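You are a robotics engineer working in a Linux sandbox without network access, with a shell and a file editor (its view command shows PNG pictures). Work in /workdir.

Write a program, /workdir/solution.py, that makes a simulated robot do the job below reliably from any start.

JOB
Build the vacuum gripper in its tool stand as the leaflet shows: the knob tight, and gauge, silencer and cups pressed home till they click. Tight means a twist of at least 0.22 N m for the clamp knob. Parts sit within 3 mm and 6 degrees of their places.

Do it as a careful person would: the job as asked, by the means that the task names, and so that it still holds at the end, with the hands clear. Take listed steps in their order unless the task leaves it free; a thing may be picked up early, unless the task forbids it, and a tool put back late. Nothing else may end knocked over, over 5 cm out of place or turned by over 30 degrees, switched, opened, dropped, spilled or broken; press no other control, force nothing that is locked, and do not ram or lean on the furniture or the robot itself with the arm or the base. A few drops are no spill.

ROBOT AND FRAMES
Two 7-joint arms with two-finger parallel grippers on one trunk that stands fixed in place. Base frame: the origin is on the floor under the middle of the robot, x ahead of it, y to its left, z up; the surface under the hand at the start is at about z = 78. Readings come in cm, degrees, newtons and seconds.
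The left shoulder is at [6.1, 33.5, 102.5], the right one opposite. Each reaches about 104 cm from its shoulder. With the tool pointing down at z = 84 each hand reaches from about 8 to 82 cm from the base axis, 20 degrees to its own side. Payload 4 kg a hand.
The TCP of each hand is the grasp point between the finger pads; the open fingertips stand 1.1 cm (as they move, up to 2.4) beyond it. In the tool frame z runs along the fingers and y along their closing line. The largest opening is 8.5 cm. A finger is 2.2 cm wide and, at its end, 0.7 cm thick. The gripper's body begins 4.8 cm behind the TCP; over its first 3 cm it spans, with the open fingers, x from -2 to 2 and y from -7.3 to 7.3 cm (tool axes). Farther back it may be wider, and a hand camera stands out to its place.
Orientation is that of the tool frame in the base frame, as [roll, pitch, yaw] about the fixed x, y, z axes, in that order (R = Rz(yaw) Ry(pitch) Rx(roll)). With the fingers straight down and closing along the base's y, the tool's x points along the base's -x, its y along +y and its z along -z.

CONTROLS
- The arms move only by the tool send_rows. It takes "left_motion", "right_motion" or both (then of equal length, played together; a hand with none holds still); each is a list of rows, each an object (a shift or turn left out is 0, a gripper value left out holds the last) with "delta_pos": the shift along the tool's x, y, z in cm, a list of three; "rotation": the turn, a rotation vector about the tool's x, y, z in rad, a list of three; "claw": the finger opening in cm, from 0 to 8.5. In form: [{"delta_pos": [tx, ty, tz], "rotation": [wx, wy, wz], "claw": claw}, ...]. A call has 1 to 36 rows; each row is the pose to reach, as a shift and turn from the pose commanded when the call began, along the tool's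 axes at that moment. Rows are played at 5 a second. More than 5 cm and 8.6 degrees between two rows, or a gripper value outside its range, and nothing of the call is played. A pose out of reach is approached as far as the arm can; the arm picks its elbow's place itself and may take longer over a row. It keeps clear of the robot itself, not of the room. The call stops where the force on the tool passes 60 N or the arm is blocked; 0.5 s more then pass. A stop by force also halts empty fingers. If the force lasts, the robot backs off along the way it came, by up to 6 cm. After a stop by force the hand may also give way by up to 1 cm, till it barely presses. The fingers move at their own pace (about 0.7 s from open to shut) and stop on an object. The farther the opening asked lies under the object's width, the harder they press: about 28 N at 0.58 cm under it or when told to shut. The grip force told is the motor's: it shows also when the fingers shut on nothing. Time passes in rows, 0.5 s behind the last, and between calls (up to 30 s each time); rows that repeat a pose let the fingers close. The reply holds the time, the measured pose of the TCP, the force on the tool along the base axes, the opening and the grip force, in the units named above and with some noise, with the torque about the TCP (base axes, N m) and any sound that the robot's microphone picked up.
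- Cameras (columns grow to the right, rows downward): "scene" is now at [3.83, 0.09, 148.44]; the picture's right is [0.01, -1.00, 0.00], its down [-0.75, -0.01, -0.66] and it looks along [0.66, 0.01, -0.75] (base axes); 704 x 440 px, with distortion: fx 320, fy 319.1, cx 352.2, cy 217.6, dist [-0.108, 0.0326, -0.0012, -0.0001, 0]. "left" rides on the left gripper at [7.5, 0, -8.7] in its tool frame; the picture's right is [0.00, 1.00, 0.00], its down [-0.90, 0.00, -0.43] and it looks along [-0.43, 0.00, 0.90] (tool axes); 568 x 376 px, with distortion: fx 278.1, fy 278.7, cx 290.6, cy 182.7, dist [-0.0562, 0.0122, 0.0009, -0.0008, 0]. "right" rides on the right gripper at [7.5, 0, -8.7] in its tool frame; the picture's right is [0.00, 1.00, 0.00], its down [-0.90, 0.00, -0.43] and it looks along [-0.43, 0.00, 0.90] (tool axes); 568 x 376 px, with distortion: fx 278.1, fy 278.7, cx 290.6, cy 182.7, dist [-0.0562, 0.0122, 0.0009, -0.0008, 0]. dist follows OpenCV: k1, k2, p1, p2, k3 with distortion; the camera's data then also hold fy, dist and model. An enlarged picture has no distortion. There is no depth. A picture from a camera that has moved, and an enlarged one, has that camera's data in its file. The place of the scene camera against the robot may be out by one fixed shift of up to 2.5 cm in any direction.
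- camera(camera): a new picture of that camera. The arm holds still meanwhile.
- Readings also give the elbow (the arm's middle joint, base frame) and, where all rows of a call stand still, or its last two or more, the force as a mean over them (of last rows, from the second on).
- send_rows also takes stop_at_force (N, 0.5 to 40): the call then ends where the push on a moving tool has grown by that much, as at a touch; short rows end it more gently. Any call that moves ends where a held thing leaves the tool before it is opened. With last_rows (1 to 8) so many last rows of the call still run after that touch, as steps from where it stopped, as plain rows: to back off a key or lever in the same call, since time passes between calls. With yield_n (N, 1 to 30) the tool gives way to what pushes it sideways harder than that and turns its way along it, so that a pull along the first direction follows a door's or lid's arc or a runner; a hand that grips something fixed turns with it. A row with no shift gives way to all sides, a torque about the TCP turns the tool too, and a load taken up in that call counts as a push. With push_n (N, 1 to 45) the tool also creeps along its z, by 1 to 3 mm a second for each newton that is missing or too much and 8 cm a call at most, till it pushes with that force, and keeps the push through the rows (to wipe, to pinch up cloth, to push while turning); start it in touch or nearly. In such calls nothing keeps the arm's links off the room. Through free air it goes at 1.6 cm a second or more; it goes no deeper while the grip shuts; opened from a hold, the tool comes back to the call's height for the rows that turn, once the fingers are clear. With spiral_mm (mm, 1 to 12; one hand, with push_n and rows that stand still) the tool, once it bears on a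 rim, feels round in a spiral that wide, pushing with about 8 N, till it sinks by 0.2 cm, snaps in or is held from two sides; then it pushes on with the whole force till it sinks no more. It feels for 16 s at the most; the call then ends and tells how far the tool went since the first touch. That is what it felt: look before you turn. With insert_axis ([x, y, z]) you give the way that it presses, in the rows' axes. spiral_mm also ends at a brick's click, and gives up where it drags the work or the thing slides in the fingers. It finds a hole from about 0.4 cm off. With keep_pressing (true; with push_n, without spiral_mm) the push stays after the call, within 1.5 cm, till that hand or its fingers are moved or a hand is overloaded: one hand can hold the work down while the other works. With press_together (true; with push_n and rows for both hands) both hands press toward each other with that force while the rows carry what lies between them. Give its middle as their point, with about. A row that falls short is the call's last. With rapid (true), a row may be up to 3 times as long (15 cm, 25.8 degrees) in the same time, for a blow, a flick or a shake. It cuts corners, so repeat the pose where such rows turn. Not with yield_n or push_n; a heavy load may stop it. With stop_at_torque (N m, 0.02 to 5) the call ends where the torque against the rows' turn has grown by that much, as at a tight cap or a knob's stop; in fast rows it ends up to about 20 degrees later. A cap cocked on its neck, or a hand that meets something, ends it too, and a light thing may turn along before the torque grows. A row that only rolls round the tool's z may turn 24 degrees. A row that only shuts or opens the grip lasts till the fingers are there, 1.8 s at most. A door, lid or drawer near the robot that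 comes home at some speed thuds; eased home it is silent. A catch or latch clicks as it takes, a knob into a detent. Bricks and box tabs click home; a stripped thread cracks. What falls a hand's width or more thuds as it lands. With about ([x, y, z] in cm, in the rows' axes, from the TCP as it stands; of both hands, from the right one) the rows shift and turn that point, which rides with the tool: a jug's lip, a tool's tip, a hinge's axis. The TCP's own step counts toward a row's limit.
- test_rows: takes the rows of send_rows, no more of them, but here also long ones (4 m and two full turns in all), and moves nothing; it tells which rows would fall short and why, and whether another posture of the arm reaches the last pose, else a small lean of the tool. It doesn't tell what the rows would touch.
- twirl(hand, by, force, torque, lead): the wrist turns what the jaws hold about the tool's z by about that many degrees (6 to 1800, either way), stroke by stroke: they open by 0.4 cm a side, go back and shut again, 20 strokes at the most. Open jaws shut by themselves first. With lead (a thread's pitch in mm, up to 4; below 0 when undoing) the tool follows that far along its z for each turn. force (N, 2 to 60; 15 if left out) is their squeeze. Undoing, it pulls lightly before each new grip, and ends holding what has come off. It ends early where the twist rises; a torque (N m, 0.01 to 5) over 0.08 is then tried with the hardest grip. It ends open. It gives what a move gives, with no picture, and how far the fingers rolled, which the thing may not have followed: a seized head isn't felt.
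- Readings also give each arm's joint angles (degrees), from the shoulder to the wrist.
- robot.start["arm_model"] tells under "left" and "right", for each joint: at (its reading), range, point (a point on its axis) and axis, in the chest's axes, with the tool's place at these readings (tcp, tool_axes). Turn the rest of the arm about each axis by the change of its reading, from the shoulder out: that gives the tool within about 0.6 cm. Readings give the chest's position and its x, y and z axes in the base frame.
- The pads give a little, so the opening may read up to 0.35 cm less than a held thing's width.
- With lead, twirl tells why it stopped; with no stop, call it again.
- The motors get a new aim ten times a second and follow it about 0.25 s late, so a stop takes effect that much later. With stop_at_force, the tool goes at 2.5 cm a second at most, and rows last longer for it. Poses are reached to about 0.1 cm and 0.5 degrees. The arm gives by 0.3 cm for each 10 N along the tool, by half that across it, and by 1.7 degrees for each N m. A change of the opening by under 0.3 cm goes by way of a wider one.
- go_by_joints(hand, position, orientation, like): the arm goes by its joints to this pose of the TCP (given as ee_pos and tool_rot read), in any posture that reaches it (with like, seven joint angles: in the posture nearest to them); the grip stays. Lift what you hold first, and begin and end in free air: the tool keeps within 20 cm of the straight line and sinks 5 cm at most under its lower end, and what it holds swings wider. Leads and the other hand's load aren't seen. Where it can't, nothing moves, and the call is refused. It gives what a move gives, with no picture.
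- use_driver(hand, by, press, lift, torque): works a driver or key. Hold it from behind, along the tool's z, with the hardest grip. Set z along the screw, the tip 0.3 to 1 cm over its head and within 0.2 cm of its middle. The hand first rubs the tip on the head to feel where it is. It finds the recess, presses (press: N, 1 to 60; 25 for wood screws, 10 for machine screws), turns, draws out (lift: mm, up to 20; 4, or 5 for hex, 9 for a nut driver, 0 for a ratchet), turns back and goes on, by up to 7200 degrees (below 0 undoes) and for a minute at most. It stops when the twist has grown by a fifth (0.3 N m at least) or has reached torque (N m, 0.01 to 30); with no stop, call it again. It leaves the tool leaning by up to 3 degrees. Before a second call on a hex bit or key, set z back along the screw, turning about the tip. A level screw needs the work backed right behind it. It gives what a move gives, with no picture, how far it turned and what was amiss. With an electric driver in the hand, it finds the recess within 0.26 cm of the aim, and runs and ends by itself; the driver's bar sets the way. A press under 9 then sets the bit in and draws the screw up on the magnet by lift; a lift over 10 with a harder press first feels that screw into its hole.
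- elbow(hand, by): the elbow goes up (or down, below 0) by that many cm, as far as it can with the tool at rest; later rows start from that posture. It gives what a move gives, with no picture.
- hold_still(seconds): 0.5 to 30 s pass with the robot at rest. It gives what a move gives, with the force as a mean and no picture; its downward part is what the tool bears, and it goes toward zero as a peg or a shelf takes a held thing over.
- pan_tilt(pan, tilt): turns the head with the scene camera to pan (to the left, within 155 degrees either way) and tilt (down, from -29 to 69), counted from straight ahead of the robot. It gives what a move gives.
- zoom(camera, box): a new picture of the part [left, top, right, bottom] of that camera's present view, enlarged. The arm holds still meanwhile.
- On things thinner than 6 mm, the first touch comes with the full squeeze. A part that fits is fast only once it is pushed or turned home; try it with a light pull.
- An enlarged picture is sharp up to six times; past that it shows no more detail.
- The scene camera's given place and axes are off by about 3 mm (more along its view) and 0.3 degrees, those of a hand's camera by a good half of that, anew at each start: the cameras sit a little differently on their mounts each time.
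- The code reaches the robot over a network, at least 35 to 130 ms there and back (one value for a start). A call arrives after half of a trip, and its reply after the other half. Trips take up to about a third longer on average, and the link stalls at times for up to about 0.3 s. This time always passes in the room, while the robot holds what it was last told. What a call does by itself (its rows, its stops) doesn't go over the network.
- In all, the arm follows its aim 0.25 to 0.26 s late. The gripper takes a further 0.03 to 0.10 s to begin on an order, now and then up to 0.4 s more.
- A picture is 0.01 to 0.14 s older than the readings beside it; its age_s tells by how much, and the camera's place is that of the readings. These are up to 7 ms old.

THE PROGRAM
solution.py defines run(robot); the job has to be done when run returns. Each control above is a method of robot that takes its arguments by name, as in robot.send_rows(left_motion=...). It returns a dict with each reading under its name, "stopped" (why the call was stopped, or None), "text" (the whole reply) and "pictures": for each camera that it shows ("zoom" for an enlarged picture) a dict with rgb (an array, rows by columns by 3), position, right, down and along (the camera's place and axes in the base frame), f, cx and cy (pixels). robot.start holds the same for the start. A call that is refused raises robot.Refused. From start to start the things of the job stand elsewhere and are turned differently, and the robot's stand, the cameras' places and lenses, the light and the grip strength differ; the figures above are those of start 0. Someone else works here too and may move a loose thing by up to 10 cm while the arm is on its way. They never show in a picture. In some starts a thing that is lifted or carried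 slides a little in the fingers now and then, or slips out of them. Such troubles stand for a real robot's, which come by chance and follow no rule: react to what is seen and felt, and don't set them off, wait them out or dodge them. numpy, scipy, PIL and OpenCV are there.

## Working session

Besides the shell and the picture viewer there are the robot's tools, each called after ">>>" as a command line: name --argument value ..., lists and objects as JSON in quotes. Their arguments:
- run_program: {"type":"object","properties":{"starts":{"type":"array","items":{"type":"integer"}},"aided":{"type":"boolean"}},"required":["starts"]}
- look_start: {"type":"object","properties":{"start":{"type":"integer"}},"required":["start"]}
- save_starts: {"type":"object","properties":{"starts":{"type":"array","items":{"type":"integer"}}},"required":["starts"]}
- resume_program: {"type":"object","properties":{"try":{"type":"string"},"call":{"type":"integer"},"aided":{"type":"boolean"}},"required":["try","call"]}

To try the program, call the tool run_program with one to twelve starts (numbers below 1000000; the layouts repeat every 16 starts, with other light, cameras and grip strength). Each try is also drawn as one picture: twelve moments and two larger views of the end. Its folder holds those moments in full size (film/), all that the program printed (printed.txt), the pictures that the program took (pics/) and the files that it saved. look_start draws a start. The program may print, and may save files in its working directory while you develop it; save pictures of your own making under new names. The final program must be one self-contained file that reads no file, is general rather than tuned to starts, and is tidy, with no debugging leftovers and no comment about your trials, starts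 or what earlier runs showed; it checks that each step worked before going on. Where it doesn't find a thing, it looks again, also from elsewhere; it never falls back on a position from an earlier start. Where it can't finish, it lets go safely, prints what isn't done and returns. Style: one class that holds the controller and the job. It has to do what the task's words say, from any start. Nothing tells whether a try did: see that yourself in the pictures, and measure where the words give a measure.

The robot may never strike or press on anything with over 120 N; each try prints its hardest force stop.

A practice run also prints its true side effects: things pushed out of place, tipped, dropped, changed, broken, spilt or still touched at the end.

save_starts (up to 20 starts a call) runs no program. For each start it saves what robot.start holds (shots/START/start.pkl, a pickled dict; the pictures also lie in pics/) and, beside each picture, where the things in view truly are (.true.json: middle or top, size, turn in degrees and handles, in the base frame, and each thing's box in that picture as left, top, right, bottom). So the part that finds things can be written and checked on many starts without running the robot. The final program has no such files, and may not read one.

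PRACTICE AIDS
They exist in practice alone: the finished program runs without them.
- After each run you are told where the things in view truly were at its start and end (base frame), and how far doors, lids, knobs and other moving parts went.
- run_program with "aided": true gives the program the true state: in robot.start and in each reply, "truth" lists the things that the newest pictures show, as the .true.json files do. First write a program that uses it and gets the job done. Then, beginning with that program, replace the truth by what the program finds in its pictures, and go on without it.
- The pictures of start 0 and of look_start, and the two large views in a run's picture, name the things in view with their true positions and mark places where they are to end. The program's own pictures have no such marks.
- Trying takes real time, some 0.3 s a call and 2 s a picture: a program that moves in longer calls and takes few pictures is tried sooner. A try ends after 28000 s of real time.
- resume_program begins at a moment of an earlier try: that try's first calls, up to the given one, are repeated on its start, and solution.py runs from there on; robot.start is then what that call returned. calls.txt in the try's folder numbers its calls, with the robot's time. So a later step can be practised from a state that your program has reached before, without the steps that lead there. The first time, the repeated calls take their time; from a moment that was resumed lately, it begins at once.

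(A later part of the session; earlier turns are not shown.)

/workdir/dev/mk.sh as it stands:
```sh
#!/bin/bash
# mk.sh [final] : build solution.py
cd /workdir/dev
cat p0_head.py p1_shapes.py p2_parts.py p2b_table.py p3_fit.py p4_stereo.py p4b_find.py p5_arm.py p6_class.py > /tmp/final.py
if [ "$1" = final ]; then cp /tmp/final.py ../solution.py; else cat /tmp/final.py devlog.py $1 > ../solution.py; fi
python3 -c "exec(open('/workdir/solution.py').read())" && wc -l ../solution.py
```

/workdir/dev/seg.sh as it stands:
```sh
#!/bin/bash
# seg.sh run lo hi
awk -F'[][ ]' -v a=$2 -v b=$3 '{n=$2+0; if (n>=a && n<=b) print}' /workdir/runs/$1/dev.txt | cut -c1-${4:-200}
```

```bash
cd /workdir/dev; cat p0_head.py p1_shapes.py lv.py util.py t41.py t38.py
```

```text
"""Builds the vacuum gripper in its tool stand, step by step as the leaflet shows.

Lengths are in cm, angles in degrees, and poses are 4 x 4 matrices. Every part has a small solid
model. The models serve to find the parts in the hand cameras' pictures, to measure them to a
fraction of a millimetre, and to keep the hands clear of them.
"""
from functools import lru_cache
from types import SimpleNamespace as Bag

import cv2
import numpy as np
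from scipy.optimize import least_squares
from scipy.spatial import ConvexHull, cKDTree
from scipy.spatial.transform import Rotation

# --------------------------------------------------------------------------------------- poses

UP = np.array([0.0, 0.0, 1.0])


def pose(shift=(0, 0, 0), turn=(0, 0, 0)):
    """The pose with this shift and this rotation vector."""
    out = np.eye(4)
    out[:3, :3] = cv2.Rodrigues(np.radians(np.asarray(turn, float)))[0]
    out[:3, 3] = shift
    return out


def inverse(a):
    return np.linalg.inv(a)


def carry(a, points):
    return np.asarray(points, float) @ a[:3, :3].T + a[:3, 3]


def shifted(a, shift):
    out = a.copy()
    out[..., :3, 3] += shift
    return out


def turn_of(a):
    return Rotation.from_matrix(a[:3, :3]).as_rotvec(degrees=True)


def unit(v):
    return v / np.maximum(np.linalg.norm(v, axis=-1, keepdims=True), 1e-9)


def angle(u, v):
    return float(np.degrees(np.arccos(np.clip(unit(u) @ unit(v), -1, 1))))


def wrap(degrees):
    return (degrees + 180) % 360 - 180


def swing(u, v):
    """The shortest turn that brings direction u to direction v."""
    axis = np.cross(u, v)
    return pose(turn=unit(axis if np.linalg.norm(axis) > 1e-9 else np.array([1.0, 0, 0])) * angle(u, v))


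def heading(a):
    return float(np.degrees(np.arctan2(a[1, 0], a[0, 0])))


def spin(degrees):
    return pose(turn=(0, 0, degrees))


def tilt_of(a):
    return angle(a[:3, 2], UP)


def upright(a, z):
    """The pose stood straight at height z."""
    return pose((*a[:2, 3], z), (0, 0, heading(swing(a[:3, 2], UP) @ a)))


def ramp(x):
    return np.maximum(x, 0)


# -------------------------------------------------------------------------------------- shapes


def circle(radius, z, at=(0, 0), count=24):
    a = (np.arange(count) + 0.5) * 2 * np.pi / count
    return np.c_[at[0] + radius * np.cos(a), at[1] + radius * np.sin(a), np.full(count, z)]


def ring(radius, z, at=(0, 0), faces=((0, 0), (0, 0))):
    """A round edge. Each row holds a point, its tangent, the length that it stands for and, for an edge
    that shows only as an outline, the normals of its two faces (given here as outward and upward part)."""
    count = int(np.clip(radius * 40, 16, 72))
    points = circle(radius, z, at, count)
    outward = unit(points - [at[0], at[1], z])
    normals = [out * outward + up * UP for out, up in faces]
    return Bag(edges=np.c_[points, np.cross(UP, outward), np.full(count, 2 * np.pi * radius / count), *normals])


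def line(a, b):
    a, b = np.array(a, float), np.array(b, float)
    length = np.linalg.norm(b - a)
    count = int(np.clip(length * 5, 3, 36))
    points = a + np.outer((np.arange(count) + 0.5) / count, b - a)
    return np.c_[points, np.tile((b - a) / length, (count, 1)), np.full(count, length / count), np.zeros((count, 6))]


def frame(xs, ys, z):
    """The four edges of a level rectangle."""
    c = [(xs[0], ys[0], z), (xs[1], ys[0], z), (xs[1], ys[1], z), (xs[0], ys[1], z)]
    return Bag(edges=np.vstack([line(c[i - 1], c[i]) for i in range(4)]))


def corners(xs, ys, zs):
    return np.array([(x, y, z) for x in xs for y in ys for z in zs], float)


def brick(colour, xs, ys, zs):
    uprights = [line((x, y, zs[0]), (x, y, zs[1])) for x in xs for y in ys]
    edges = np.vstack([frame(xs, ys, z).edges for z in zs] + uprights)
    return Bag(colour=colour, corners=corners(xs, ys, zs), edges=edges)


def turned(colour, profile, at=(0, 0), rims=()):
    """A convex body of revolution from (radius, z) pairs; rims lists the pairs that are sharp edges."""
    flanks = [(*at, *a, *b) for a, b in zip(profile, profile[1:])]
    faces = [(0, -1)] + [(z1 - z0, r0 - r1) for _, _, r0, z0, r1, z1 in flanks] + [(0, 1)]
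    rings = [ring(r, z, at) if i in rims else ring(r, z, at, faces[i:i + 2]) for i, (r, z) in enumerate(profile)]
    return Bag(colour=colour, corners=np.vstack([circle(r, z, at) for r, z in profile]), flanks=flanks,
               edges=np.vstack([r.edges for r in rings]))


def nut(colour, radius, zs):
    """A six-sided body. Its edges are faint, so they count for less than their length."""
    rims = [circle(radius, z, count=6) for z in zs]
    edges = [line(rim[i - 1], rim[i]) for rim in rims for i in range(6)] + [line(a, b) for a, b in zip(*rims)]
    return Bag(colour=colour, corners=np.vstack(rims), edges=np.vstack(edges) * np.r_[np.ones(6), 0.35, np.ones(6)])


def plain(colour, points):
    """A convex body that hides and blocks, but whose edges are not looked for."""
    return Bag(colour=colour, corners=np.asarray(points, float))


def mark(colour, points):
    """Paint that tells which way round a part is."""
    return Bag(colour=colour, spots=points)


def planes_of(points):
    equations = ConvexHull(points).equations
    return equations[np.unique(equations.round(4), axis=0, return_index=True)[1]]


def skin_of(points, spacing):
    """Evenly strewn points on the hull of a convex body."""
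    triangles = points[ConvexHull(points).simplices]
    sides = triangles[:, 1:] - triangles[:, :1]
    areas = np.cumsum(np.linalg.norm(np.cross(sides[:, 0], sides[:, 1]), axis=1) / 2)
    count = max(int(areas[-1] / spacing ** 2), 8)
    which = np.searchsorted(areas, (np.arange(count) + 0.5) * areas[-1] / count)
    uv = np.outer(np.arange(1, count + 1), [0.7548777, 0.5698403]) % 1
    uv = np.where(uv.sum(1, keepdims=True) > 1, 1 - uv, uv)
    return triangles[which, 0] + np.einsum('nk,nkd->nd', uv, sides[which])


def shape(*pieces):
    """Joins bodies, edges and marks into one model."""
    bodies = [p for p in pieces if hasattr(p, 'corners')]
    hulls = [planes_of(b.corners) for b in bodies]
    coats = [(b.colour, skin_of(b.corners, 0.4)) for b in bodies]
    every = np.vstack([b.corners for b in bodies])
    middle = (every.min(0) + every.max(0)) / 2
    return Bag(planes=np.vstack(hulls), first=np.cumsum([0] + [len(h) for h in hulls[:-1]]),
               edges=np.vstack([getattr(p, 'edges', np.zeros((0, 13))) for p in pieces]),
               flanks=np.array([f for p in pieces for f in getattr(p, 'flanks', [])]).reshape(-1, 6),
               coats=[(colour, points) for colour, points in coats if colour],
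               marks=[(p.colour, p.spots) for p in pieces if hasattr(p, 'spots')],
               skin=np.vstack([points for _, points in coats] + [every[ConvexHull(every).vertices]]),
               corners=every, middle=middle, radius=np.linalg.norm(every - middle, axis=1).max())


def distance(model, points):
    """About how far the points (in the model's frame) are from it; below 0 inside."""
    heights = points @ model.planes[:, :3].T + model.planes[:, 3]
    return np.maximum.reduceat(heights, model.first, axis=1).min(1)


def hidden(model, eye, points, margin=-0.015):
    """Which points the model, grown by the margin, hides from the eye (all in the model's frame)."""
    normals = model.planes[:, :3].astype(np.float32)
    room = (margin - model.planes[:, 3] - normals @ eye).astype(np.float32)
    rate = (points - eye).astype(np.float32) @ normals.T
    share = room / np.where(np.abs(rate) < 1e-7, 1e-7, rate)
    enter = np.maximum.reduceat(np.where(rate < 0, share, 0), model.first, axis=1)
    leave = np.minimum.reduceat(np.where(rate >= 0, share, 1), model.first, axis=1)
    return (np.maximum(enter, 0) < np.minimum(leave, 1)).any(1)


def edges_from(model, eye):
    """The model's edges and outlines that can be seen from the eye."""
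    rays = model.edges[:, :3] - eye
    found = [model.edges[(rays * model.edges[:, 7:10]).sum(1) * (rays * model.edges[:, 10:]).sum(1) <= 0]]
    for x, y, r0, z0, r1, z1 in model.flanks:
        out, up = z1 - z0, r0 - r1
        cosine = (out * r0 - up * (eye[2] - z0)) / (out * np.hypot(eye[0] - x, eye[1] - y) + 1e-9)
        if abs(cosine) < 1:
            for a in np.arctan2(eye[1] - y, eye[0] - x) + np.arccos(cosine) * np.array([-1, 1]):
                found.append(line(*[(x + r * np.cos(a), y + r * np.sin(a), z) for r, z in ((r0, z0), (r1, z1))]))
    edges = np.vstack(found)
    return edges[~hidden(model, eye, edges[:, :3])]


"""load views of a run: V = run_views(g, run)"""
import pickle, re, sys, numpy as np, cv2
sys.path.insert(0,'/workdir/dev')
from util import *
from scipy.spatial.transform import Rotation
def final():
    g={}; exec(compile(open('/tmp/final.py').read(),'final','exec'),g); return g
class RV:
    def __init__(s,g,run):
        s.g=g; s.run='/workdir/runs/'+run
        s.start,s.log=pickle.load(open(s.run+'/log.pkl','rb'))
        s.txt=open(s.run+'/dev.txt').read().splitlines()
        line=[l for l in s.txt if ' calib True' in l][0]
        arr=[np.array([float(x) for x in a.split(',')]) for a in re.findall(r'array\(\[([^\]]*)\]\)',line)]
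        s.mount={}
        for i,h in enumerate(('left','right')):
            m=g['MOUNT']@g['pose'](turn=arr[2*i+1]); m[:3,3]=arr[2*i]; s.mount[h]=m
        s.floor=float(line.split('floor')[1]); s.bal={}
        s.files=dict(zip(s.zooms(),sorted(glob.glob(s.run+'/pics/*_zoom.png'),key=lambda f:int(os.path.basename(f).split('_')[0]))))
        for h in ('left','right'):
            n=next(i+1 for i,(k,a,o) in enumerate(s.log) if k=='zoom' and a['camera']==h and a['box'][3]-a['box'][1]>300 and abs(a['box'][1])<1e-6 and abs(a['box'][0]-56.8)<.01); s.view(n)
    def state(s,n):
        for k,a,o in s.log[:n][::-1]:
            if isinstance(o,dict) and 'left_ee_pos' in o: return o
        return s.start
    def zooms(s,lo=0,hi=10**6): return [i+1 for i,(k,a,o) in enumerate(s.log) if k=='zoom' and lo<=i+1<=hi]
    def view(s,n):
        g=s.g; k,a,o=s.log[n-1]; h=a['camera']; st=s.state(n)
        pic=dict(o['pictures']['zoom']); pic['rgb']=cv2.imread(s.files[n])[...,::-1].copy()
        v=g['view_of'](pic); v.rgb=pic['rgb']; v.hand=h
        if h not in s.bal:
            t=np.median(v.image[:v.size[1]//2].reshape(-1,3),0); s.bal[h]=np.float32(g['TABLE_COLOUR']*t[1]/t)
        tool=np.eye(4); tool[:3,3]=st[h+'_ee_pos']; tool[:3,:3]=v.pose[:3,:3]@g['MOUNT'][:3,:3].T
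        v.tool,v.pose,v.balance=tool,tool@s.mount[h],s.bal[h]
        v.width=st[h+'_width']; v.blockers=[(g['hand_model'](round(float(v.width),1),False),tool)]
        return v
def sheet(ims,out,cols=4,size=420):
    rows=(len(ims)+cols-1)//cols
    S=np.full((rows*size,cols*size,3),255,np.uint8)
    for i,im in enumerate(ims):
        if max(im.shape[:2])>size:
            k=size/max(im.shape[:2]); im=cv2.resize(im,None,fx=k,fy=k,interpolation=cv2.INTER_AREA)
        im=im[:size,:size]; S[i//cols*size:i//cols*size+im.shape[0],i%cols*size:i%cols*size+im.shape[1]]=im
    cv2.imwrite(out,S[...,::-1])
class Done(Exception): pass
class Replay:
    class Refused(Exception): pass
    def __init__(s,run,upto=10**9):
        s.run='/workdir/runs/'+run; s.start,s.log=pickle.load(open(s.run+'/log.pkl','rb')); s.n=0; s.upto=upto
        zs=[i+1 for i,(k,a,o) in enumerate(s.log) if k=='zoom']
        s.files=dict(zip(zs,sorted(glob.glob(s.run+'/pics/*_zoom.png'),key=lambda f:int(os.path.basename(f).split('_')[0]))))
    def __getattr__(s,k):
        def f(**a):
            if s.n>=min(s.upto,len(s.log)): raise Done('end')
            kk,aa,o=s.log[s.n]; s.n+=1
            if kk!=k: raise Done(f'diverged at {s.n}: {k} vs {kk}')
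            if isinstance(o,str): raise s.Refused(o)
            if k=='zoom':
                o=dict(o); p=dict(o['pictures']['zoom']); p['rgb']=cv2.imread(s.files[s.n])[...,::-1].copy(); o['pictures']={'zoom':p}
            return o
        return f
def station(g,b,vs,x,y):
    for v in vs: v.free=g['free_pixels'](v)
    pts=g['relief'](vs[0],vs[1:],b.floor)
    b.overviews[round(x/10),round(y/10)]=vs[0]
    s=Bag(at=np.array([x,y]),views=vs,points=pts[pts[:,2]>b.floor+0.7])
    stale=g['in_core'](s,b.clutter)&(b.clutter[:,2]<b.floor+7); b.clutter=np.vstack([b.clutter[~stale],np.c_[s.points,g['unit'](s.points-vs[0].pose[:3,3])]]); b.trays=s.trays=g['trays_among'](b.clutter[:,:3],b.floor)
    return s
def surveyed(g,run,least=0.95):
    """builder with the survey of a logged run digested"""
    r=RV(g,run); b=g['GripperBuilder'](Replay(run)); b.floor=r.floor; b.rv=r
    for h in b.hands: h.mount=r.mount[h.name]; h.balance=r.bal[h.name]
    line=[l for l in r.txt if ' calib True' in l][0]
    n=int(line[1:].split()[0]); m=re.search(r'True \[([^\]]*)\] y(\S+)',line)
    st=g['thing_of'](g['STAND'],g['pose']([float(x) for x in m[1].split()],(0,0,float(m[2]))),np.inf); st.seat=True
    b.things=[st]; b.built={'stand':st}
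    zs=r.zooms()[:18] if int(run[:3])<20 else r.zooms(n+1)[:18]
    for i,(x,y) in enumerate(g['STATIONS']):
        b.digest(station(g,b,[r.view(n) for n in zs[3*i:3*i+3]][::-1],x,y),g['LEAFLET'],least)
    return b
import pickle, glob, sys, os
sys.path.insert(0,'/workdir')
from mont import montage
def load_src(*names):
    g={}
    exec(compile(''.join(open(f'/workdir/dev/{n}.py').read() for n in names),'src','exec'),g)
    return g
import numpy as np, cv2
from types import SimpleNamespace as Bag
def mkview(pic, corr=np.eye(4)):
    T=np.eye(4); R=np.c_[pic['right'],pic['down'],pic['along']]; u,_,v=np.linalg.svd(R); T[:3,:3]=u@v; T[:3,3]=pic['position']
    img=cv2.GaussianBlur(pic['rgb'].astype(np.float32),(0,0),0.8)
    sl=[cv2.Scharr(img,-1,1,0)/32,cv2.Scharr(img,-1,0,1)/32]
    return Bag(raw=T,pose=T@corr,f=pic['f'],centre=np.array([pic['cx'],pic['cy']]),size=np.array(img.shape[1::-1]),rgb=pic['rgb'],slopes=sl,grain=1.0,blockers=[])
def overlay(g,model,place,view,blockers=(),crop=True,size=420,img=None):
    e=g['visible_edges'](model,place,view,list(blockers))
    px=g['project'](view,g['carry'](place,e[:,:3])) if len(e) else np.zeros((0,2))
    im=view.rgb if img is None else img
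    allp=g['project'](view,g['carry'](place,model.corners))
    lo=np.clip(allp.min(0)-15,0,view.size-20).astype(int); hi=np.clip(allp.max(0)+15,lo+20,view.size).astype(int)
    if not crop: lo=np.array([0,0]); hi=view.size
    k=size/max(hi-lo)
    im=cv2.resize(np.ascontiguousarray(im[lo[1]:hi[1],lo[0]:hi[0]]),None,fx=k,fy=k,interpolation=cv2.INTER_CUBIC)
    for p in (px-lo+0.5)*k-0.5: cv2.circle(im,(int(p[0]*16),int(p[1]*16)),14,(255,0,255),-1,cv2.LINE_AA,4)
    return im
import json
def kind_of(name): return name.split()[-1] if 'arm' not in name else name.split()[0]
def truth_of(n): return [dict(t,kind=kind_of(t['name'])) for t in json.load(open(f'/workdir/shots/{n%16}/pics/000_scene.true.json'))['things']]
def survey_views(g,run,tag='zoom'):
    out={'left':[],'right':[]}
    for s in pickle.load(open(run+'/survey.pkl','rb')):
        if s['tag']==tag:
            v=g['view_of'](s['pic']); v.tool=s['tool']; v.pose=v.tool@g['MOUNT']; v.blockers=[(g['hand_model'](8.5,False),v.tool)]; v.rgb=s['pic']['rgb']
            out[s['hand']].append(v)
    return out
RUNS=sorted(glob.glob('/workdir/runs/01[12]_start*'))
import sys; sys.path.insert(0,'/workdir/dev')
from lv import *
g=final(); r=RV(g,sys.argv[1]); lo,hi=int(sys.argv[2]),int(sys.argv[3])
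for n in range(lo,hi+1):
    k,a,o=r.log[n-1]
    if k=='send_rows':
        h='left' if 'left_motion' in a else 'right'
        print(n,h,{q:v for q,v in a.items() if 'motion' not in q and q!='insert_axis'},len(a[h+'_motion']),o[h+'_ee_pos'],o[h+'_tool_rot'],'F',o[h+'_contact_force'],'M',o[h+'_moment'],'w',o[h+'_width'],o.get('heard',''),(o['stopped'] or '')[:60])
    else: print(n,k)
zs=r.zooms(lo,hi)
if zs: sheet([r.view(n).rgb for n in zs],'/tmp/s.png',3,568)
"""replay a run up to a call and pickle the builder's map"""
import os; os.environ['OMP_NUM_THREADS']='1'
from lv import *
g={}; src=open('/workdir/runs/'+sys.argv[1]+'/solution.py').read().split('# ================= DEV ONLY')[0]; exec(src,g)
R=Replay(sys.argv[1],int(sys.argv[2])); b=g['GripperBuilder'](R)
def attempt(step,*a):
    try: step(*a)
    except RuntimeError as e: print(R.n,'Trouble',e); return False
    return True
b.attempt=attempt
try: b.build()
except Done as e: print(R.n,e)
pickle.dump(dict(clutter=b.clutter,floor=b.floor,things=[(t.part.kind,t.pose,t.score) for t in b.things],seated=[bool(t.seat) for t in b.things],failed=b.failed_poses,state=b.state,parked=[h.parked for h in b.hands]),open(f'/tmp/state.pkl','wb'))
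```

```bash
cd /workdir; cat runs/029_start179/printed.txt | head -40; ./dev/seg.sh 029_start179 140 175 | cut -c1-220 | head -60; ls runs/029_start179
```

```text
[153] Trouble: the black cross arm slipped out of the fingers.
[179] Trouble: the black cross arm is not where it was seen.
[191] Trouble: the black cross arm is not where it was seen.
[400] Trouble: no black cross arm was found.
[421] Trouble: no black cross arm was found.
[442] Trouble: no black cross arm was found.
[463] Trouble: no black cross arm was found.
[484] Trouble: no black cross arm was found.
[505] Trouble: no black cross arm was found.
[526] Trouble: no black cross arm was found.
[547] Trouble: no black cross arm was found.
[568] Trouble: no black cross arm was found.
[575] Trouble: the black cross arm could not be put in.
[577] Not done: black cross arm, orange cross arm, clamp knob, vacuum gauge, silencer, spacer sleeve, spacer sleeve, spacer sleeve, spacer sleeve, suction cup, suction cup, suction cup, suction cup.
real 2006 cpu 981 MB 327
[141 248s]   locate block [64.47 -2.76 80.26] y-99.1 t0.0 moved [0.06 0.02 0.08] m0.98 c0.76
[141 248s]   host flange [-0.01  0.    0.  ] [ 0.  0. -0.] 0.96
[141 248s]   seat error [-0.01  0.05  0.08] y-0.8 t0.0
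[141 248s] The ejector block is in its place.
[141 248s] plan black left c2.8 hold(1.3, 0, 0.9) take [68.3 27.8 80.9] y90 lean[0. 0.] -> seat [63.7 -1.7 85.2] y126 lean[0. 0.] (0.5s)
[146 254s]   locate black [68.32 26.48 78.39] y90.0 t0.0 moved [ 0.01 -0.04  0.1 ] m0.91 c0.94
[146 254s] plan black left c2.8 hold(1.3, 0, 0.9) take [68.3 27.8 81. ] y90 lean[0. 0.] -> seat [63.7 -1.7 85.2] y126 lean[0. 0.] (0.3s)
[153 263s] send_rows {} -> stopped in row 15 (left hand): the held thing left the tool; the commanded pose is now the {}
[153 267s] Trouble: the black cross arm slipped out of the fingers.
[174 310s] recovered black [64. -3.] t0 1.00; cup [ 60. -28.] t0 1.77; sleeve [51.  2.] t0 1.76; knob [51.  8.] t0 1.73; sleeve [ 66. -32.] t0 1.67; sleeve [ 56. -43.] t0 1.66; gauge [ 71. -22.] t0 1.
[174 310s] plan black left c12.6 hold(-4.3, 0, 0.9) take [61.9  0.7 85.2] y126 lean[0. 0.] -> seat [61.9  0.7 85.2] y126 lean[0. 0.] (0.5s)
calls.txt
dev.txt
film
film.png
log.pkl
pics
printed.txt
solution.py
```

```bash
cd /workdir/dev; ./mk.sh; python t41.py 029_start179 153 174 | cut -c1-200; cat /workdir/runs/029_start179/dev.txt | sed -n '/^\[153/,/^\[215/p' | cut -c1-400 | head -30
```

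```text
1844 ../solution.py
153 left {} 15 [63.64, -1.74, 89.62] [-179.9, 0.0, -54.2] F [-0.1, 0.1, 0.0] M [0.02, -0.01, -0.01] w 0.01  stopped in row 15 (left hand): the held thing left the tool;
154 test_rows
155 left {} 29 [47.6, 3.29, 110.96] [179.9, 12.1, -179.9] F [-0.6, -0.7, 0.5] M [0.02, -0.05, 0.0] w 8.54  
156 zoom
157 left {} 4 [47.7, -6.76, 110.94] [179.9, 12.0, 179.8] F [0.0, 0.4, 0.5] M [0.05, -0.03, -0.02] w 8.54  
158 zoom
159 left {} 3 [52.73, -1.67, 110.98] [-179.9, 12.0, 179.8] F [0.4, 0.6, -0.1] M [0.0, -0.02, 0.02] w 8.54  
160 zoom
161 test_rows
162 left {} 12 [51.63, 27.55, 111.01] [-179.8, 12.0, -166.4] F [-0.2, 0.0, 1.1] M [-0.05, -0.01, 0.01] w 8.54  
163 zoom
164 left {} 4 [53.93, 17.78, 111.04] [-179.9, 12.0, -166.4] F [0.0, -0.2, 1.2] M [-0.05, 0.0, 0.01] w 8.54  
165 zoom
166 left {} 3 [57.54, 23.87, 110.83] [-179.8, 11.9, -166.4] F [-0.5, 0.1, -0.6] M [-0.01, 0.02, 0.01] w 8.54  
167 zoom
168 test_rows
169 left {} 9 [49.47, 12.34, 110.88] [180.0, 11.9, -179.9] F [-0.9, 0.1, 0.5] M [-0.01, -0.01, 0.01] w 8.54  
170 zoom
171 left {} 4 [49.35, 2.35, 110.86] [179.9, 11.9, -179.9] F [-0.2, 0.6, -0.6] M [0.04, -0.02, -0.02] w 8.54  
172 zoom
173 left {} 3 [54.48, 7.38, 110.94] [180.0, 11.9, -179.9] F [0.5, -0.2, -0.3] M [0.0, 0.0, 0.01] w 8.54  
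174 zoom
[153 263s] send_rows {} -> stopped in row 15 (left hand): the held thing left the tool; the commanded pose is now the {}
[153 267s] Trouble: the black cross arm slipped out of the fingers.
[174 310s] recovered black [64. -3.] t0 1.00; cup [ 60. -28.] t0 1.77; sleeve [51.  2.] t0 1.76; knob [51.  8.] t0 1.73; sleeve [ 66. -32.] t0 1.67; sleeve [ 56. -43.] t0 1.66; gauge [ 71. -22.] t0 1.65; sleeve [ 52. -25.] t0 1.56; silencer [ 65. -19.] t0 1.56; cup [ 50. -33.] t0 1.53; cup [ 71. -28.] t0 1.48; cup [ 66. -42.] t0 1.42; orange [62. 27.] t0 1.32
[174 310s] plan black left c12.6 hold(-4.3, 0, 0.9) take [61.9  0.7 85.2] y126 lean[0. 0.] -> seat [61.9  0.7 85.2] y126 lean[0. 0.] (0.5s)
[179 336s]   locate black [64.39 -2.67 82.65] y-54.4 t0.0 moved [-0.08  0.09  0.07] m0.07 c0.52
[179 336s] Trouble: the black cross arm is not where it was seen.
[186 349s] recovered black [64. -3.] t0 1.00; sleeve [51.  2.] t0 1.77; cup [ 60. -28.] t0 1.77; knob [51.  8.] t0 1.73; sleeve [ 52. -25.] t0 1.73; sleeve [ 66. -32.] t0 1.67; sleeve [ 56. -43.] t0 1.66; gauge [ 71. -22.] t0 1.65; silencer [ 65. -19.] t0 1.56; cup [ 50. -33.] t0 1.53; cup [ 71. -28.] t0 1.48; cup [ 66. -42.] t0 1.42; orange [62. 27.] t0 1.32
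[186 349s] plan black left c12.3 hold(-4.3, 0, 0.9) take [61.9  0.7 85.2] y126 lean[0. 0.] -> seat [61.9  0.7 85.2] y126 lean[0. 0.] (0.5s)
[191 378s]   locate black [64.28 -2.63 82.45] y-53.9 t0.0 moved [-0.19  0.13 -0.13] m0.08 c0.51
[191 378s] Trouble: the black cross arm is not where it was seen.
[198 393s] recovered sleeve [51.  2.] t0 1.77; cup [ 60. -28.] t0 1.77; sleeve [ 52. -25.] t0 1.74; knob [51.  8.] t0 1.73; sleeve [ 66. -32.] t0 1.67; sleeve [ 56. -43.] t0 1.66; gauge [ 71. -22.] t0 1.65; silencer [ 65. -19.] t0 1.56; cup [ 50. -33.] t0 1.53; cup [ 71. -28.] t0 1.48; cup [ 66. -42.] t0 1.42; orange [62. 27.] t0 1.32
[400 872s] Trouble: no black cross arm was found.
[407 889s] recovered sleeve [51.  2.] t0 1.77; cup [ 60. -28.] t0 1.77; sleeve [ 52. -25.] t0 1.75; knob [51.  8.] t0 1.73; silencer [ 65. -19.] t0 1.70; gauge [ 71. -22.] t0 1.69; sleeve [ 66. -32.] t0 1.67; sleeve [ 56. -43.] t0 1.66; cup [ 66. -42.] t0 1.63; cup [ 50. -33.] t0 1.63; cup [ 71. -28.] t0 1.61; orange [62. 27.] t1 1.33
[421 940s] Trouble: no black cross arm was found.
[428 966s] recovered sleeve [51.  2.] t0 1.77; cup [ 60. -28.] t0 1.77; sleeve [ 52. -25.] t0 1.75; knob [51.  8.] t0 1.73; silencer [ 65. -19.] t0 1.70; gauge [ 71. -22.] t0 1.69; sleeve [ 66. -32.] t0 1.67; sleeve [ 56. -43.] t0 1.66; cup [ 66. -42.] t0 1.63; cup [ 50. -33.] t0 1.63; cup [ 71. -28.] t0 1.61; orange [62. 27.] t1 1.33
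[442 1016s] Trouble: no black cross arm was found.
[449 1045s] recovered sleeve [51.  2.] t0 1.77; cup [ 60. -28.] t0 1.77; sleeve [ 52. -25.] t0 1.75; knob [51.  8.] t0 1.73; silencer [ 65. -19.] t0 1.70; gauge [ 71. -22.] t0 1.69; sleeve [ 66. -32.] t0 1.67; sleeve [ 56. -43.] t0 1.66; cup [ 66. -42.] t0 1.63; cup [ 50. -33.] t0 1.63; cup [ 71. -28.] t0 1.61; orange [62. 27.] t1 1.33
[463 1099s] Trouble: no black cross arm was found.
[470 1127s] recovered sleeve [51.  2.] t0 1.77; cup [ 60. -28.] t0 1.77; sleeve [ 52. -25.] t0 1.75; knob [51.  8.] t0 1.73; silencer [ 65. -19.] t0 1.70; gauge [ 71. -22.] t0 1.69; sleeve [ 66. -32.] t0 1.67; sleeve [ 56. -43.] t0 1.66; cup [ 66. -42.] t0 1.63; cup [ 50. -33.] t0 1.63; cup [ 71. -28.] t0 1.61; orange [62. 27.] t1 1.33
[484 1177s] Trouble: no black cross arm was found.
[491 1202s] recovered sleeve [51.  2.] t0 1.78; cup [ 60. -28.] t0 1.77; sleeve [ 52. -25.] t0 1.75; knob [51.  8.] t0 1.73; silencer [ 65. -19.] t0 1.70; gauge [ 71. -22.] t0 1.69; sleeve [ 66. -32.] t0 1.67; sleeve [ 56. -43.] t0 1.66; cup [ 66. -42.] t0 1.63; cup [ 50. -33.] t0 1.63; cup [ 71. -28.] t0 1.61; orange [62. 27.] t1 1.33
[505 1255s] Trouble: no black cross arm was found.
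[512 1281s] recovered sleeve [51.  2.] t0 1.78; cup [ 60. -28.] t0 1.77; sleeve [ 52. -25.] t0 1.75; knob [51.  8.] t0 1.73; silencer [ 65. -19.] t0 1.70; gauge [ 71. -22.] t0 1.69; sleeve [ 66. -32.] t0 1.67; sleeve [ 56. -43.] t0 1.66; cup [ 66. -42.] t0 1.63; cup [ 50. -33.] t0 1.63; cup [ 71. -28.] t0 1.61; orange [62. 27.] t1 1.33
[526 1333s] Trouble: no black cross arm was found.
[533 1357s] recovered sleeve [51.  2.] t0 1.78; cup [ 60. -28.] t0 1.77; sleeve [ 52. -25.] t0 1.75; knob [51.  8.] t0 1.73; silencer [ 65. -19.] t0 1.70; gauge [ 71. -22.] t0 1.69; sleeve [ 66. -32.] t0 1.67; sleeve [ 56. -43.] t0 1.66; cup [ 66. -42.] t0 1.63; cup [ 50. -33.] t0 1.63; cup [ 71. -28.] t0 1.61; orange [62. 27.] t1 1.33
[547 1401s] Trouble: no black cross arm was found.
[554 1423s] recovered sleeve [51.  2.] t0 1.78; cup [ 60. -28.] t0 1.77; sleeve [ 52. -25.] t0 1.75; knob [51.  8.] t0 1.73; silencer [ 65. -19.] t0 1.70; gauge [ 71. -22.] t0 1.69; sleeve [ 66. -32.] t0 1.67; sleeve [ 56. -43.] t0 1.66; cup [ 66. -42.] t0 1.63; cup [ 50. -33.] t0 1.63; cup [ 71. -28.] t0 1.61; orange [62. 27.] t1 1.33
[568 1473s] Trouble: no black cross arm was found.
[575 1500s] recovered sleeve [51.  2.] t0 1.78; cup [ 60. -28.] t0 1.77; sleeve [ 52. -25.] t0 1.75; knob [51.  8.] t0 1.73; silencer [ 65. -19.] t0 1.70; gauge [ 71. -22.] t0 1.69; sleeve [ 66. -32.] t0 1.67; sleeve [ 56. -43.] t0 1.66; cup [ 66. -42.] t0 1.63; cup [ 50. -33.] t0 1.63; cup [ 71. -28.] t0 1.61; orange [62. 27.] t1 1.33
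[575 1500s] Trouble: the black cross arm could not be put in.
```

View /tmp/s.png

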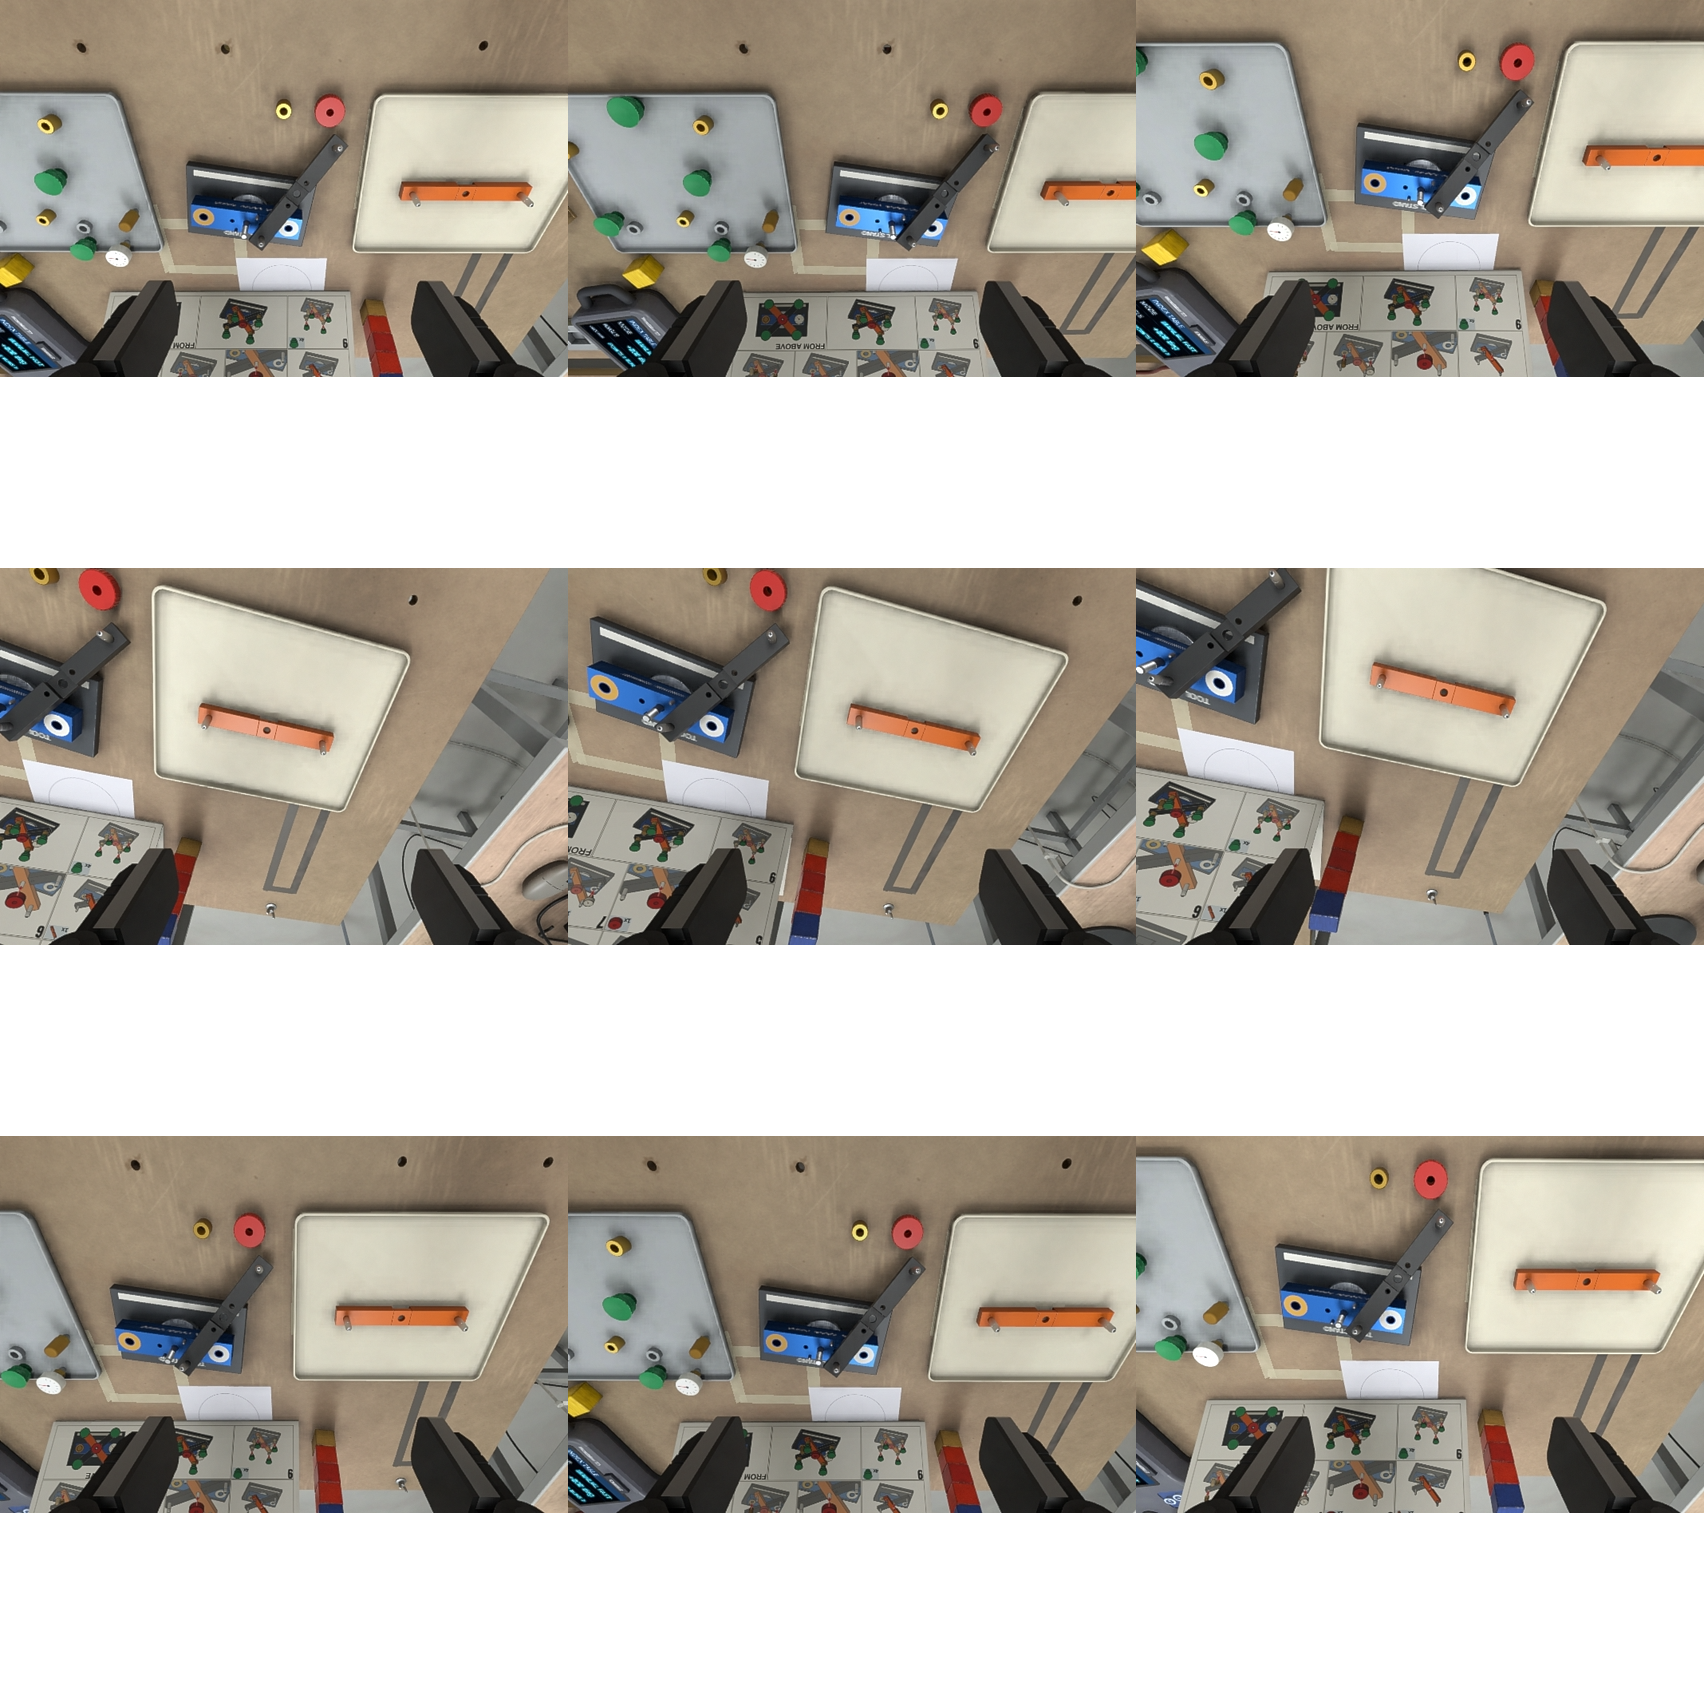

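```bash
cd /workdir/dev; mkdir -p old/ctx9a; cp p*.py devlog.py old/ctx9a/; head -50 t48.py t49.py t43.py t44.py t45.py t46.py t42.py | cut -c1-260; grep -h "slipped" /workdir/runs/0*/printed.txt; ls /workdir/runs | tr '\n' ' '
```

```text
==> t48.py <==
import sys; sys.path.insert(0,'/workdir/dev')
from lv import *
g=final(); r=RV(g,'028_start172'); m=g['MODELS']['gauge']; ims=[]
for n,p in ((215,g['pose']((73.21,-23.71,78.33),(0,0,-17))),(231,g['pose']((67.69,4.75,81.68),(0,0,92)))):
    for k in r.zooms(n-3,n):
        v=r.view(k); u=np.linspace(-1.7,1.7,680); P=np.dstack([*np.meshgrid(u,-u),np.full((680,680),3.97)])
        im=cv2.remap(v.rgb,g['project'](v,g['carry'](p,P.reshape(-1,3))).reshape(680,680,2).astype(np.float32),None,cv2.INTER_CUBIC)
        for t in np.arange(-1.5,1.6,0.5): c=int(340+t*200); cv2.line(im,(c,0),(c,679),(0,160,255),1); cv2.line(im,(0,c),(679,c),(0,160,255),1)
        ims.append(im)
sheet(ims[:3],'/tmp/s.png',3,680)

==> t49.py <==
import os; os.environ['OMP_NUM_THREADS']='1'
import sys,time; sys.path.insert(0,'/workdir/dev')
from lv import *
from multiprocessing import Pool
g=final(); part=[p for p in g['LEAFLET'] if p.kind=='gauge'][0]
def job(d):
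    r=RV(g,os.path.basename(d)); T=[t for t in truth_of(int(d.split('start')[1])) if t['kind']=='gauge']
    for l in r.txt:
        m=re.search(r'\[(\d+) .*locate gauge \[([^\]]*)\] y(\S+) t(\S+)',l)
        if m and T:
            at=np.array([float(x) for x in m[2].split()]); n=int(m[1]); vs=[r.view(k) for k in r.zooms(n-3,n)]
            t=T[0]; yaw=[v for k,v in t.items() if 'turn' in k or 'yaw' in k][0]; mid=[v for k,v in t.items() if 'middle' in k or 'cent' in k][0]
            if float(m[4])>1 or np.linalg.norm(at[:2]-mid[:2])>0.5: return
            out=[]; base=list(part.model.marks[:1])
            for step,marks in ((5,[]),(2,[]),(2,[('dark',np.vstack([g['carry'](g['spin'](a),[(1.1,0,3.97),(1.22,0,3.97)]) for a in (-45,36,90,144,225)]))])):
                part.facings=range(0,360,step); part.model.marks=base+marks; t0=time.process_time()
                p,mt=g['locate'](part,g['pose'](at,(0,0,0.7)),vs,[]); out.append(round(g['wrap'](g['heading'](p)-yaw),1))
            part.model.marks=base
            return out+[round(time.process_time()-t0,1)]
with Pool(2) as P: R=[r for r in P.map(job,sorted(glob.glob('/workdir/runs/02[2-8]_*'))) if r]
A=np.array(R); print(A.T); print(A.mean(0),A.std(0))

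==> t43.py <==
import glob,re,sys
for d in sorted(glob.glob('/workdir/runs/02[2-9]_*')+glob.glob('/workdir/runs/03*_*')):
    L=open(d+'/dev.txt').read().splitlines(); out=[]; hand='?'
    fl=[float(l.split('floor')[1]) for l in L if 'calib True' in l][0]
    for l in L:
        m=re.search(r'plan \w+ (\w+) ',l)
        if m: hand=m[1][0]
        m=re.search(r'locate (\w+) \[([^\]]*)\] y\S+ t(\S+)',l)
        if m:
            z=float(m[2].split()[2])-fl; t=float(m[3])
            if z<0.8 and t<0.4 and m[1] in ('cup','gauge','knob','sleeve','silencer'): out.append(f"{m[1][:2]}{hand}{(z if z<0.25 else z-0.4)*100:+.0f}")
            elif z<0.8 and m[1]=='cup': out.append(f"T{t:.0f}")
    print(d[-12:],fl,' '.join(out))

==> t44.py <==
import sys; sys.path.insert(0,'/workdir/dev')
from lv import *
np.set_printoptions(suppress=True,precision=3,linewidth=200)
g=final(); M=g['MOUNT']
for d in sorted(glob.glob('/workdir/runs/02[4-6]_*')):
    start,log=pickle.load(open(d+'/log.pkl','rb')); st=start; res={'left':[],'right':[]}
    def off(p,st,h):
        R=Rotation.from_matrix(np.c_[p['right'],p['down'],p['along']]).as_matrix()@M[:3,:3].T
        dr=(Rotation.from_matrix(R)*Rotation.from_euler('xyz',st[h+'_tool_rot'],degrees=True).inv()).as_rotvec(degrees=True)
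        return np.r_[np.array(p['position'])-R@M[:3,3]-st[h+'_ee_pos'],dr]
    for n,(k,a,o) in enumerate(log,1):
        if isinstance(o,dict) and 'left_ee_pos' in o: st=o
        if k=='zoom': res[a['camera']].append(np.r_[n,off(o['pictures']['zoom'],st,a['camera']),st[a['camera']+'_joint angles'][3]])
    for h in res:
        A=np.array(res[h]); med=np.median(A[:,1:7],0); e=np.linalg.norm(A[:,1:4]-med[:3],axis=1)
        print(d[-3:],h,'start',off(start['pictures'][h],start,h)[:3],'med',med[:3],'p50 %.3f p90 %.3f'%(np.median(e),np.percentile(e,90)),[(int(a[0]),round(x,2),int(a[7])) for a,x in zip(A.tolist(),e.tolist()) if x>0.04][:8])

==> t45.py <==
import os; os.environ['OMP_NUM_THREADS']='1'
import sys; sys.path.insert(0,'/workdir/dev')
from lv import *
from multiprocessing import Pool
np.set_printoptions(suppress=True,precision=3,linewidth=200)
g=final(); M=g['MOUNT']
def job(d):
    r=RV(g,os.path.basename(d)); st=r.start; offs={}; hand={}
    for n,(k,a,o) in enumerate(r.log,1):
        if isinstance(o,dict) and 'left_ee_pos' in o: st=o
        if k=='zoom':
            p=o['pictures']['zoom']; h=a['camera']
            R=Rotation.from_matrix(np.c_[p['right'],p['down'],p['along']]).as_matrix()@M[:3,:3].T
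            offs[n]=np.array(p['position'])-R@M[:3,3]-st[h+'_ee_pos']; hand[n]=h
    med={h:np.median([offs[n] for n in offs if hand[n]==h],0) for h in ('left','right')}
    out=[]
    for l in r.txt:
        m=re.search(r'\[(\d+) .*locate (\w+) \[([^\]]*)\] y(\S+) t(\S+)',l)
        if m and m[2] in ('cup','gauge','knob','sleeve','silencer'):
            at=np.array([float(x) for x in m[3].split()]); z=at[2]-r.floor
            if z<0.8 and float(m[5])<0.4:
                n=int(m[1]); ns=r.zooms(n-3,n); vs=[r.view(k) for k in ns]; base=[v.pose.copy() for v in vs]; row=[]
                for w in (0,0.5,1):
                    for v,b,k in zip(vs,base,ns): v.pose=g['shifted'](b,w*(offs[k]-med[hand[k]]))
                    p,mt=g['fit'](g['MODELS'][m[2]],g['pose'](at,(0,0,float(m[4]))),vs,(1,1,0.5,0.01,0.01,8),[],0.15)
                    row+=[p[2,3]-r.floor-(0.4 if z>0.26 else 0),mt]
                out.append((m[2],row))
    return out
with Pool(2) as P: R=sum(P.map(job,sorted(glob.glob('/workdir/runs/02[3-6]_*'))),[])
for k in ('cup','gauge','knob','sleeve','silencer'):
    A=np.array([r for kk,r in R if kk==k]); print(k,len(A),'mean',A.mean(0),'std',A.std(0)[::2])

==> t46.py <==
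import os; os.environ['OMP_NUM_THREADS']='1'
import sys; sys.path.insert(0,'/workdir/dev')
from lv import *
from multiprocessing import Pool
np.set_printoptions(suppress=True,precision=2,linewidth=200)
g=final(); M=g['MOUNT']
def job(d):
    r=RV(g,os.path.basename(d)); out=[]
    for l in r.txt:
        m=re.search(r'\[(\d+) .*locate (\w+) \[([^\]]*)\] y(\S+) t(\S+)',l)
        if m and m[2] in ('cup','gauge','knob','sleeve','silencer','flange'):
            at=np.array([float(x) for x in m[3].split()]); z=at[2]-r.floor
            if z<0.75 and float(m[5])<20:
                n=int(m[1]); ns=r.zooms(n-3,n); vs=[r.view(k) for k in ns]; mod=g['MODELS'][m[2]]
                p,mt=g['fit'](mod,g['pose'](at,(0,0,float(m[4]))),vs,(1,1,0.5,0.01,0.01,8),[],0.5)
                q,mq=g['fit'](mod,p,vs,(1,1,0.5,8,8,8),[],0.25)
                if mq-mt>0.03 or float(m[5])>0.4: out.append(f"{d[-3:]} {n} {m[2]} logged t{m[5]} flat {mt:.2f} z{p[2,3]-r.floor:.2f} free {mq:.2f} t{g['tilt_of'](q):.1f} z{q[2,3]-r.floor:.2f}")
    return out
with Pool(2) as P: R=sum(P.map(job,sorted(glob.glob('/workdir/runs/02[2-6]_*/dev.txt'.replace('/dev.txt','')))),[])
print('\n'.join(R))

==> t42.py <==
import sys; sys.path.insert(0,'/workdir/dev')
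from lv import *
np.set_printoptions(suppress=True,precision=2)
g=final(); r=RV(g,'026_start166'); globals().update({k:g[k] for k in ('pose','fit','MODELS','tilt_of','carry','agreement','locate','LEAFLET','inverse')})
zs=r.zooms(421,426); print(zs); vs=[r.view(n) for n in zs]; m=MODELS['cup']
ims=[]
for st,sl in [(pose((77.02,-3.76,78.0)),(1,1,0.5,0.01,0.01,8)),(pose((77.02,-3.76,78.0)),(1,1,0.5,8,8,8)),(pose((77.1,-3.7,78.0)),(1,1,0.01,0.01,0.01,8))]:
    p,mt=fit(m,st,vs,sl,[],0.4); print(p[:3,3],tilt_of(p),mt,[agreement(m,p,[v]) for v in vs])
    ims+=[overlay(g,m,p,v) for v in vs]
sheet(ims,'/tmp/s.png',4,480)
[97] Trouble the tool flange slipped out of the fingers
[360] Trouble: the spacer sleeve slipped out of the fingers.
[251] Trouble: the black cross arm slipped out of the fingers.
[173] Trouble: the orange cross arm slipped out of the fingers.
[153] Trouble: the black cross arm slipped out of the fingers.
002_start0 003_start0 004_start6 005_start6 006_start10 007_start8 008_start8 009_start1 010_start1 011_start25 011_start31 012_start32 012_start33 012_start34 012_start35 012_start36 012_start37 012_start38 012_start39 012_start42 012_start44 012_start45 013_start14 014_start14 015_start14 016_start101 016_start110 017_start101 017_start110 018_start101 018_start105 018_start110 018_start97 019_start112 019_start114 019_start115 019_start116 019_start118 019_start119 019_start120 019_start122 019_start123 019_start124 019_start125 019_start127 020_start128 020_start130 020_start131 020_start132 021_start134 021_start135 021_start136 021_start138 022_start150 022_start151 022_start152 022_start154 023_start153 023_start155 023_start157 023_start158 024_start159 024_start161 024_start173 024_start174 025_start160 025_start162 025_start163 025_start169 026_start164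 026_start165 026_start166 026_start176 027_start167 027_start168 027_start170 027_start171 028_start172 028_start184 028_start190 028_start192 029_start178 029_start179 029_start185 029_start189 
```

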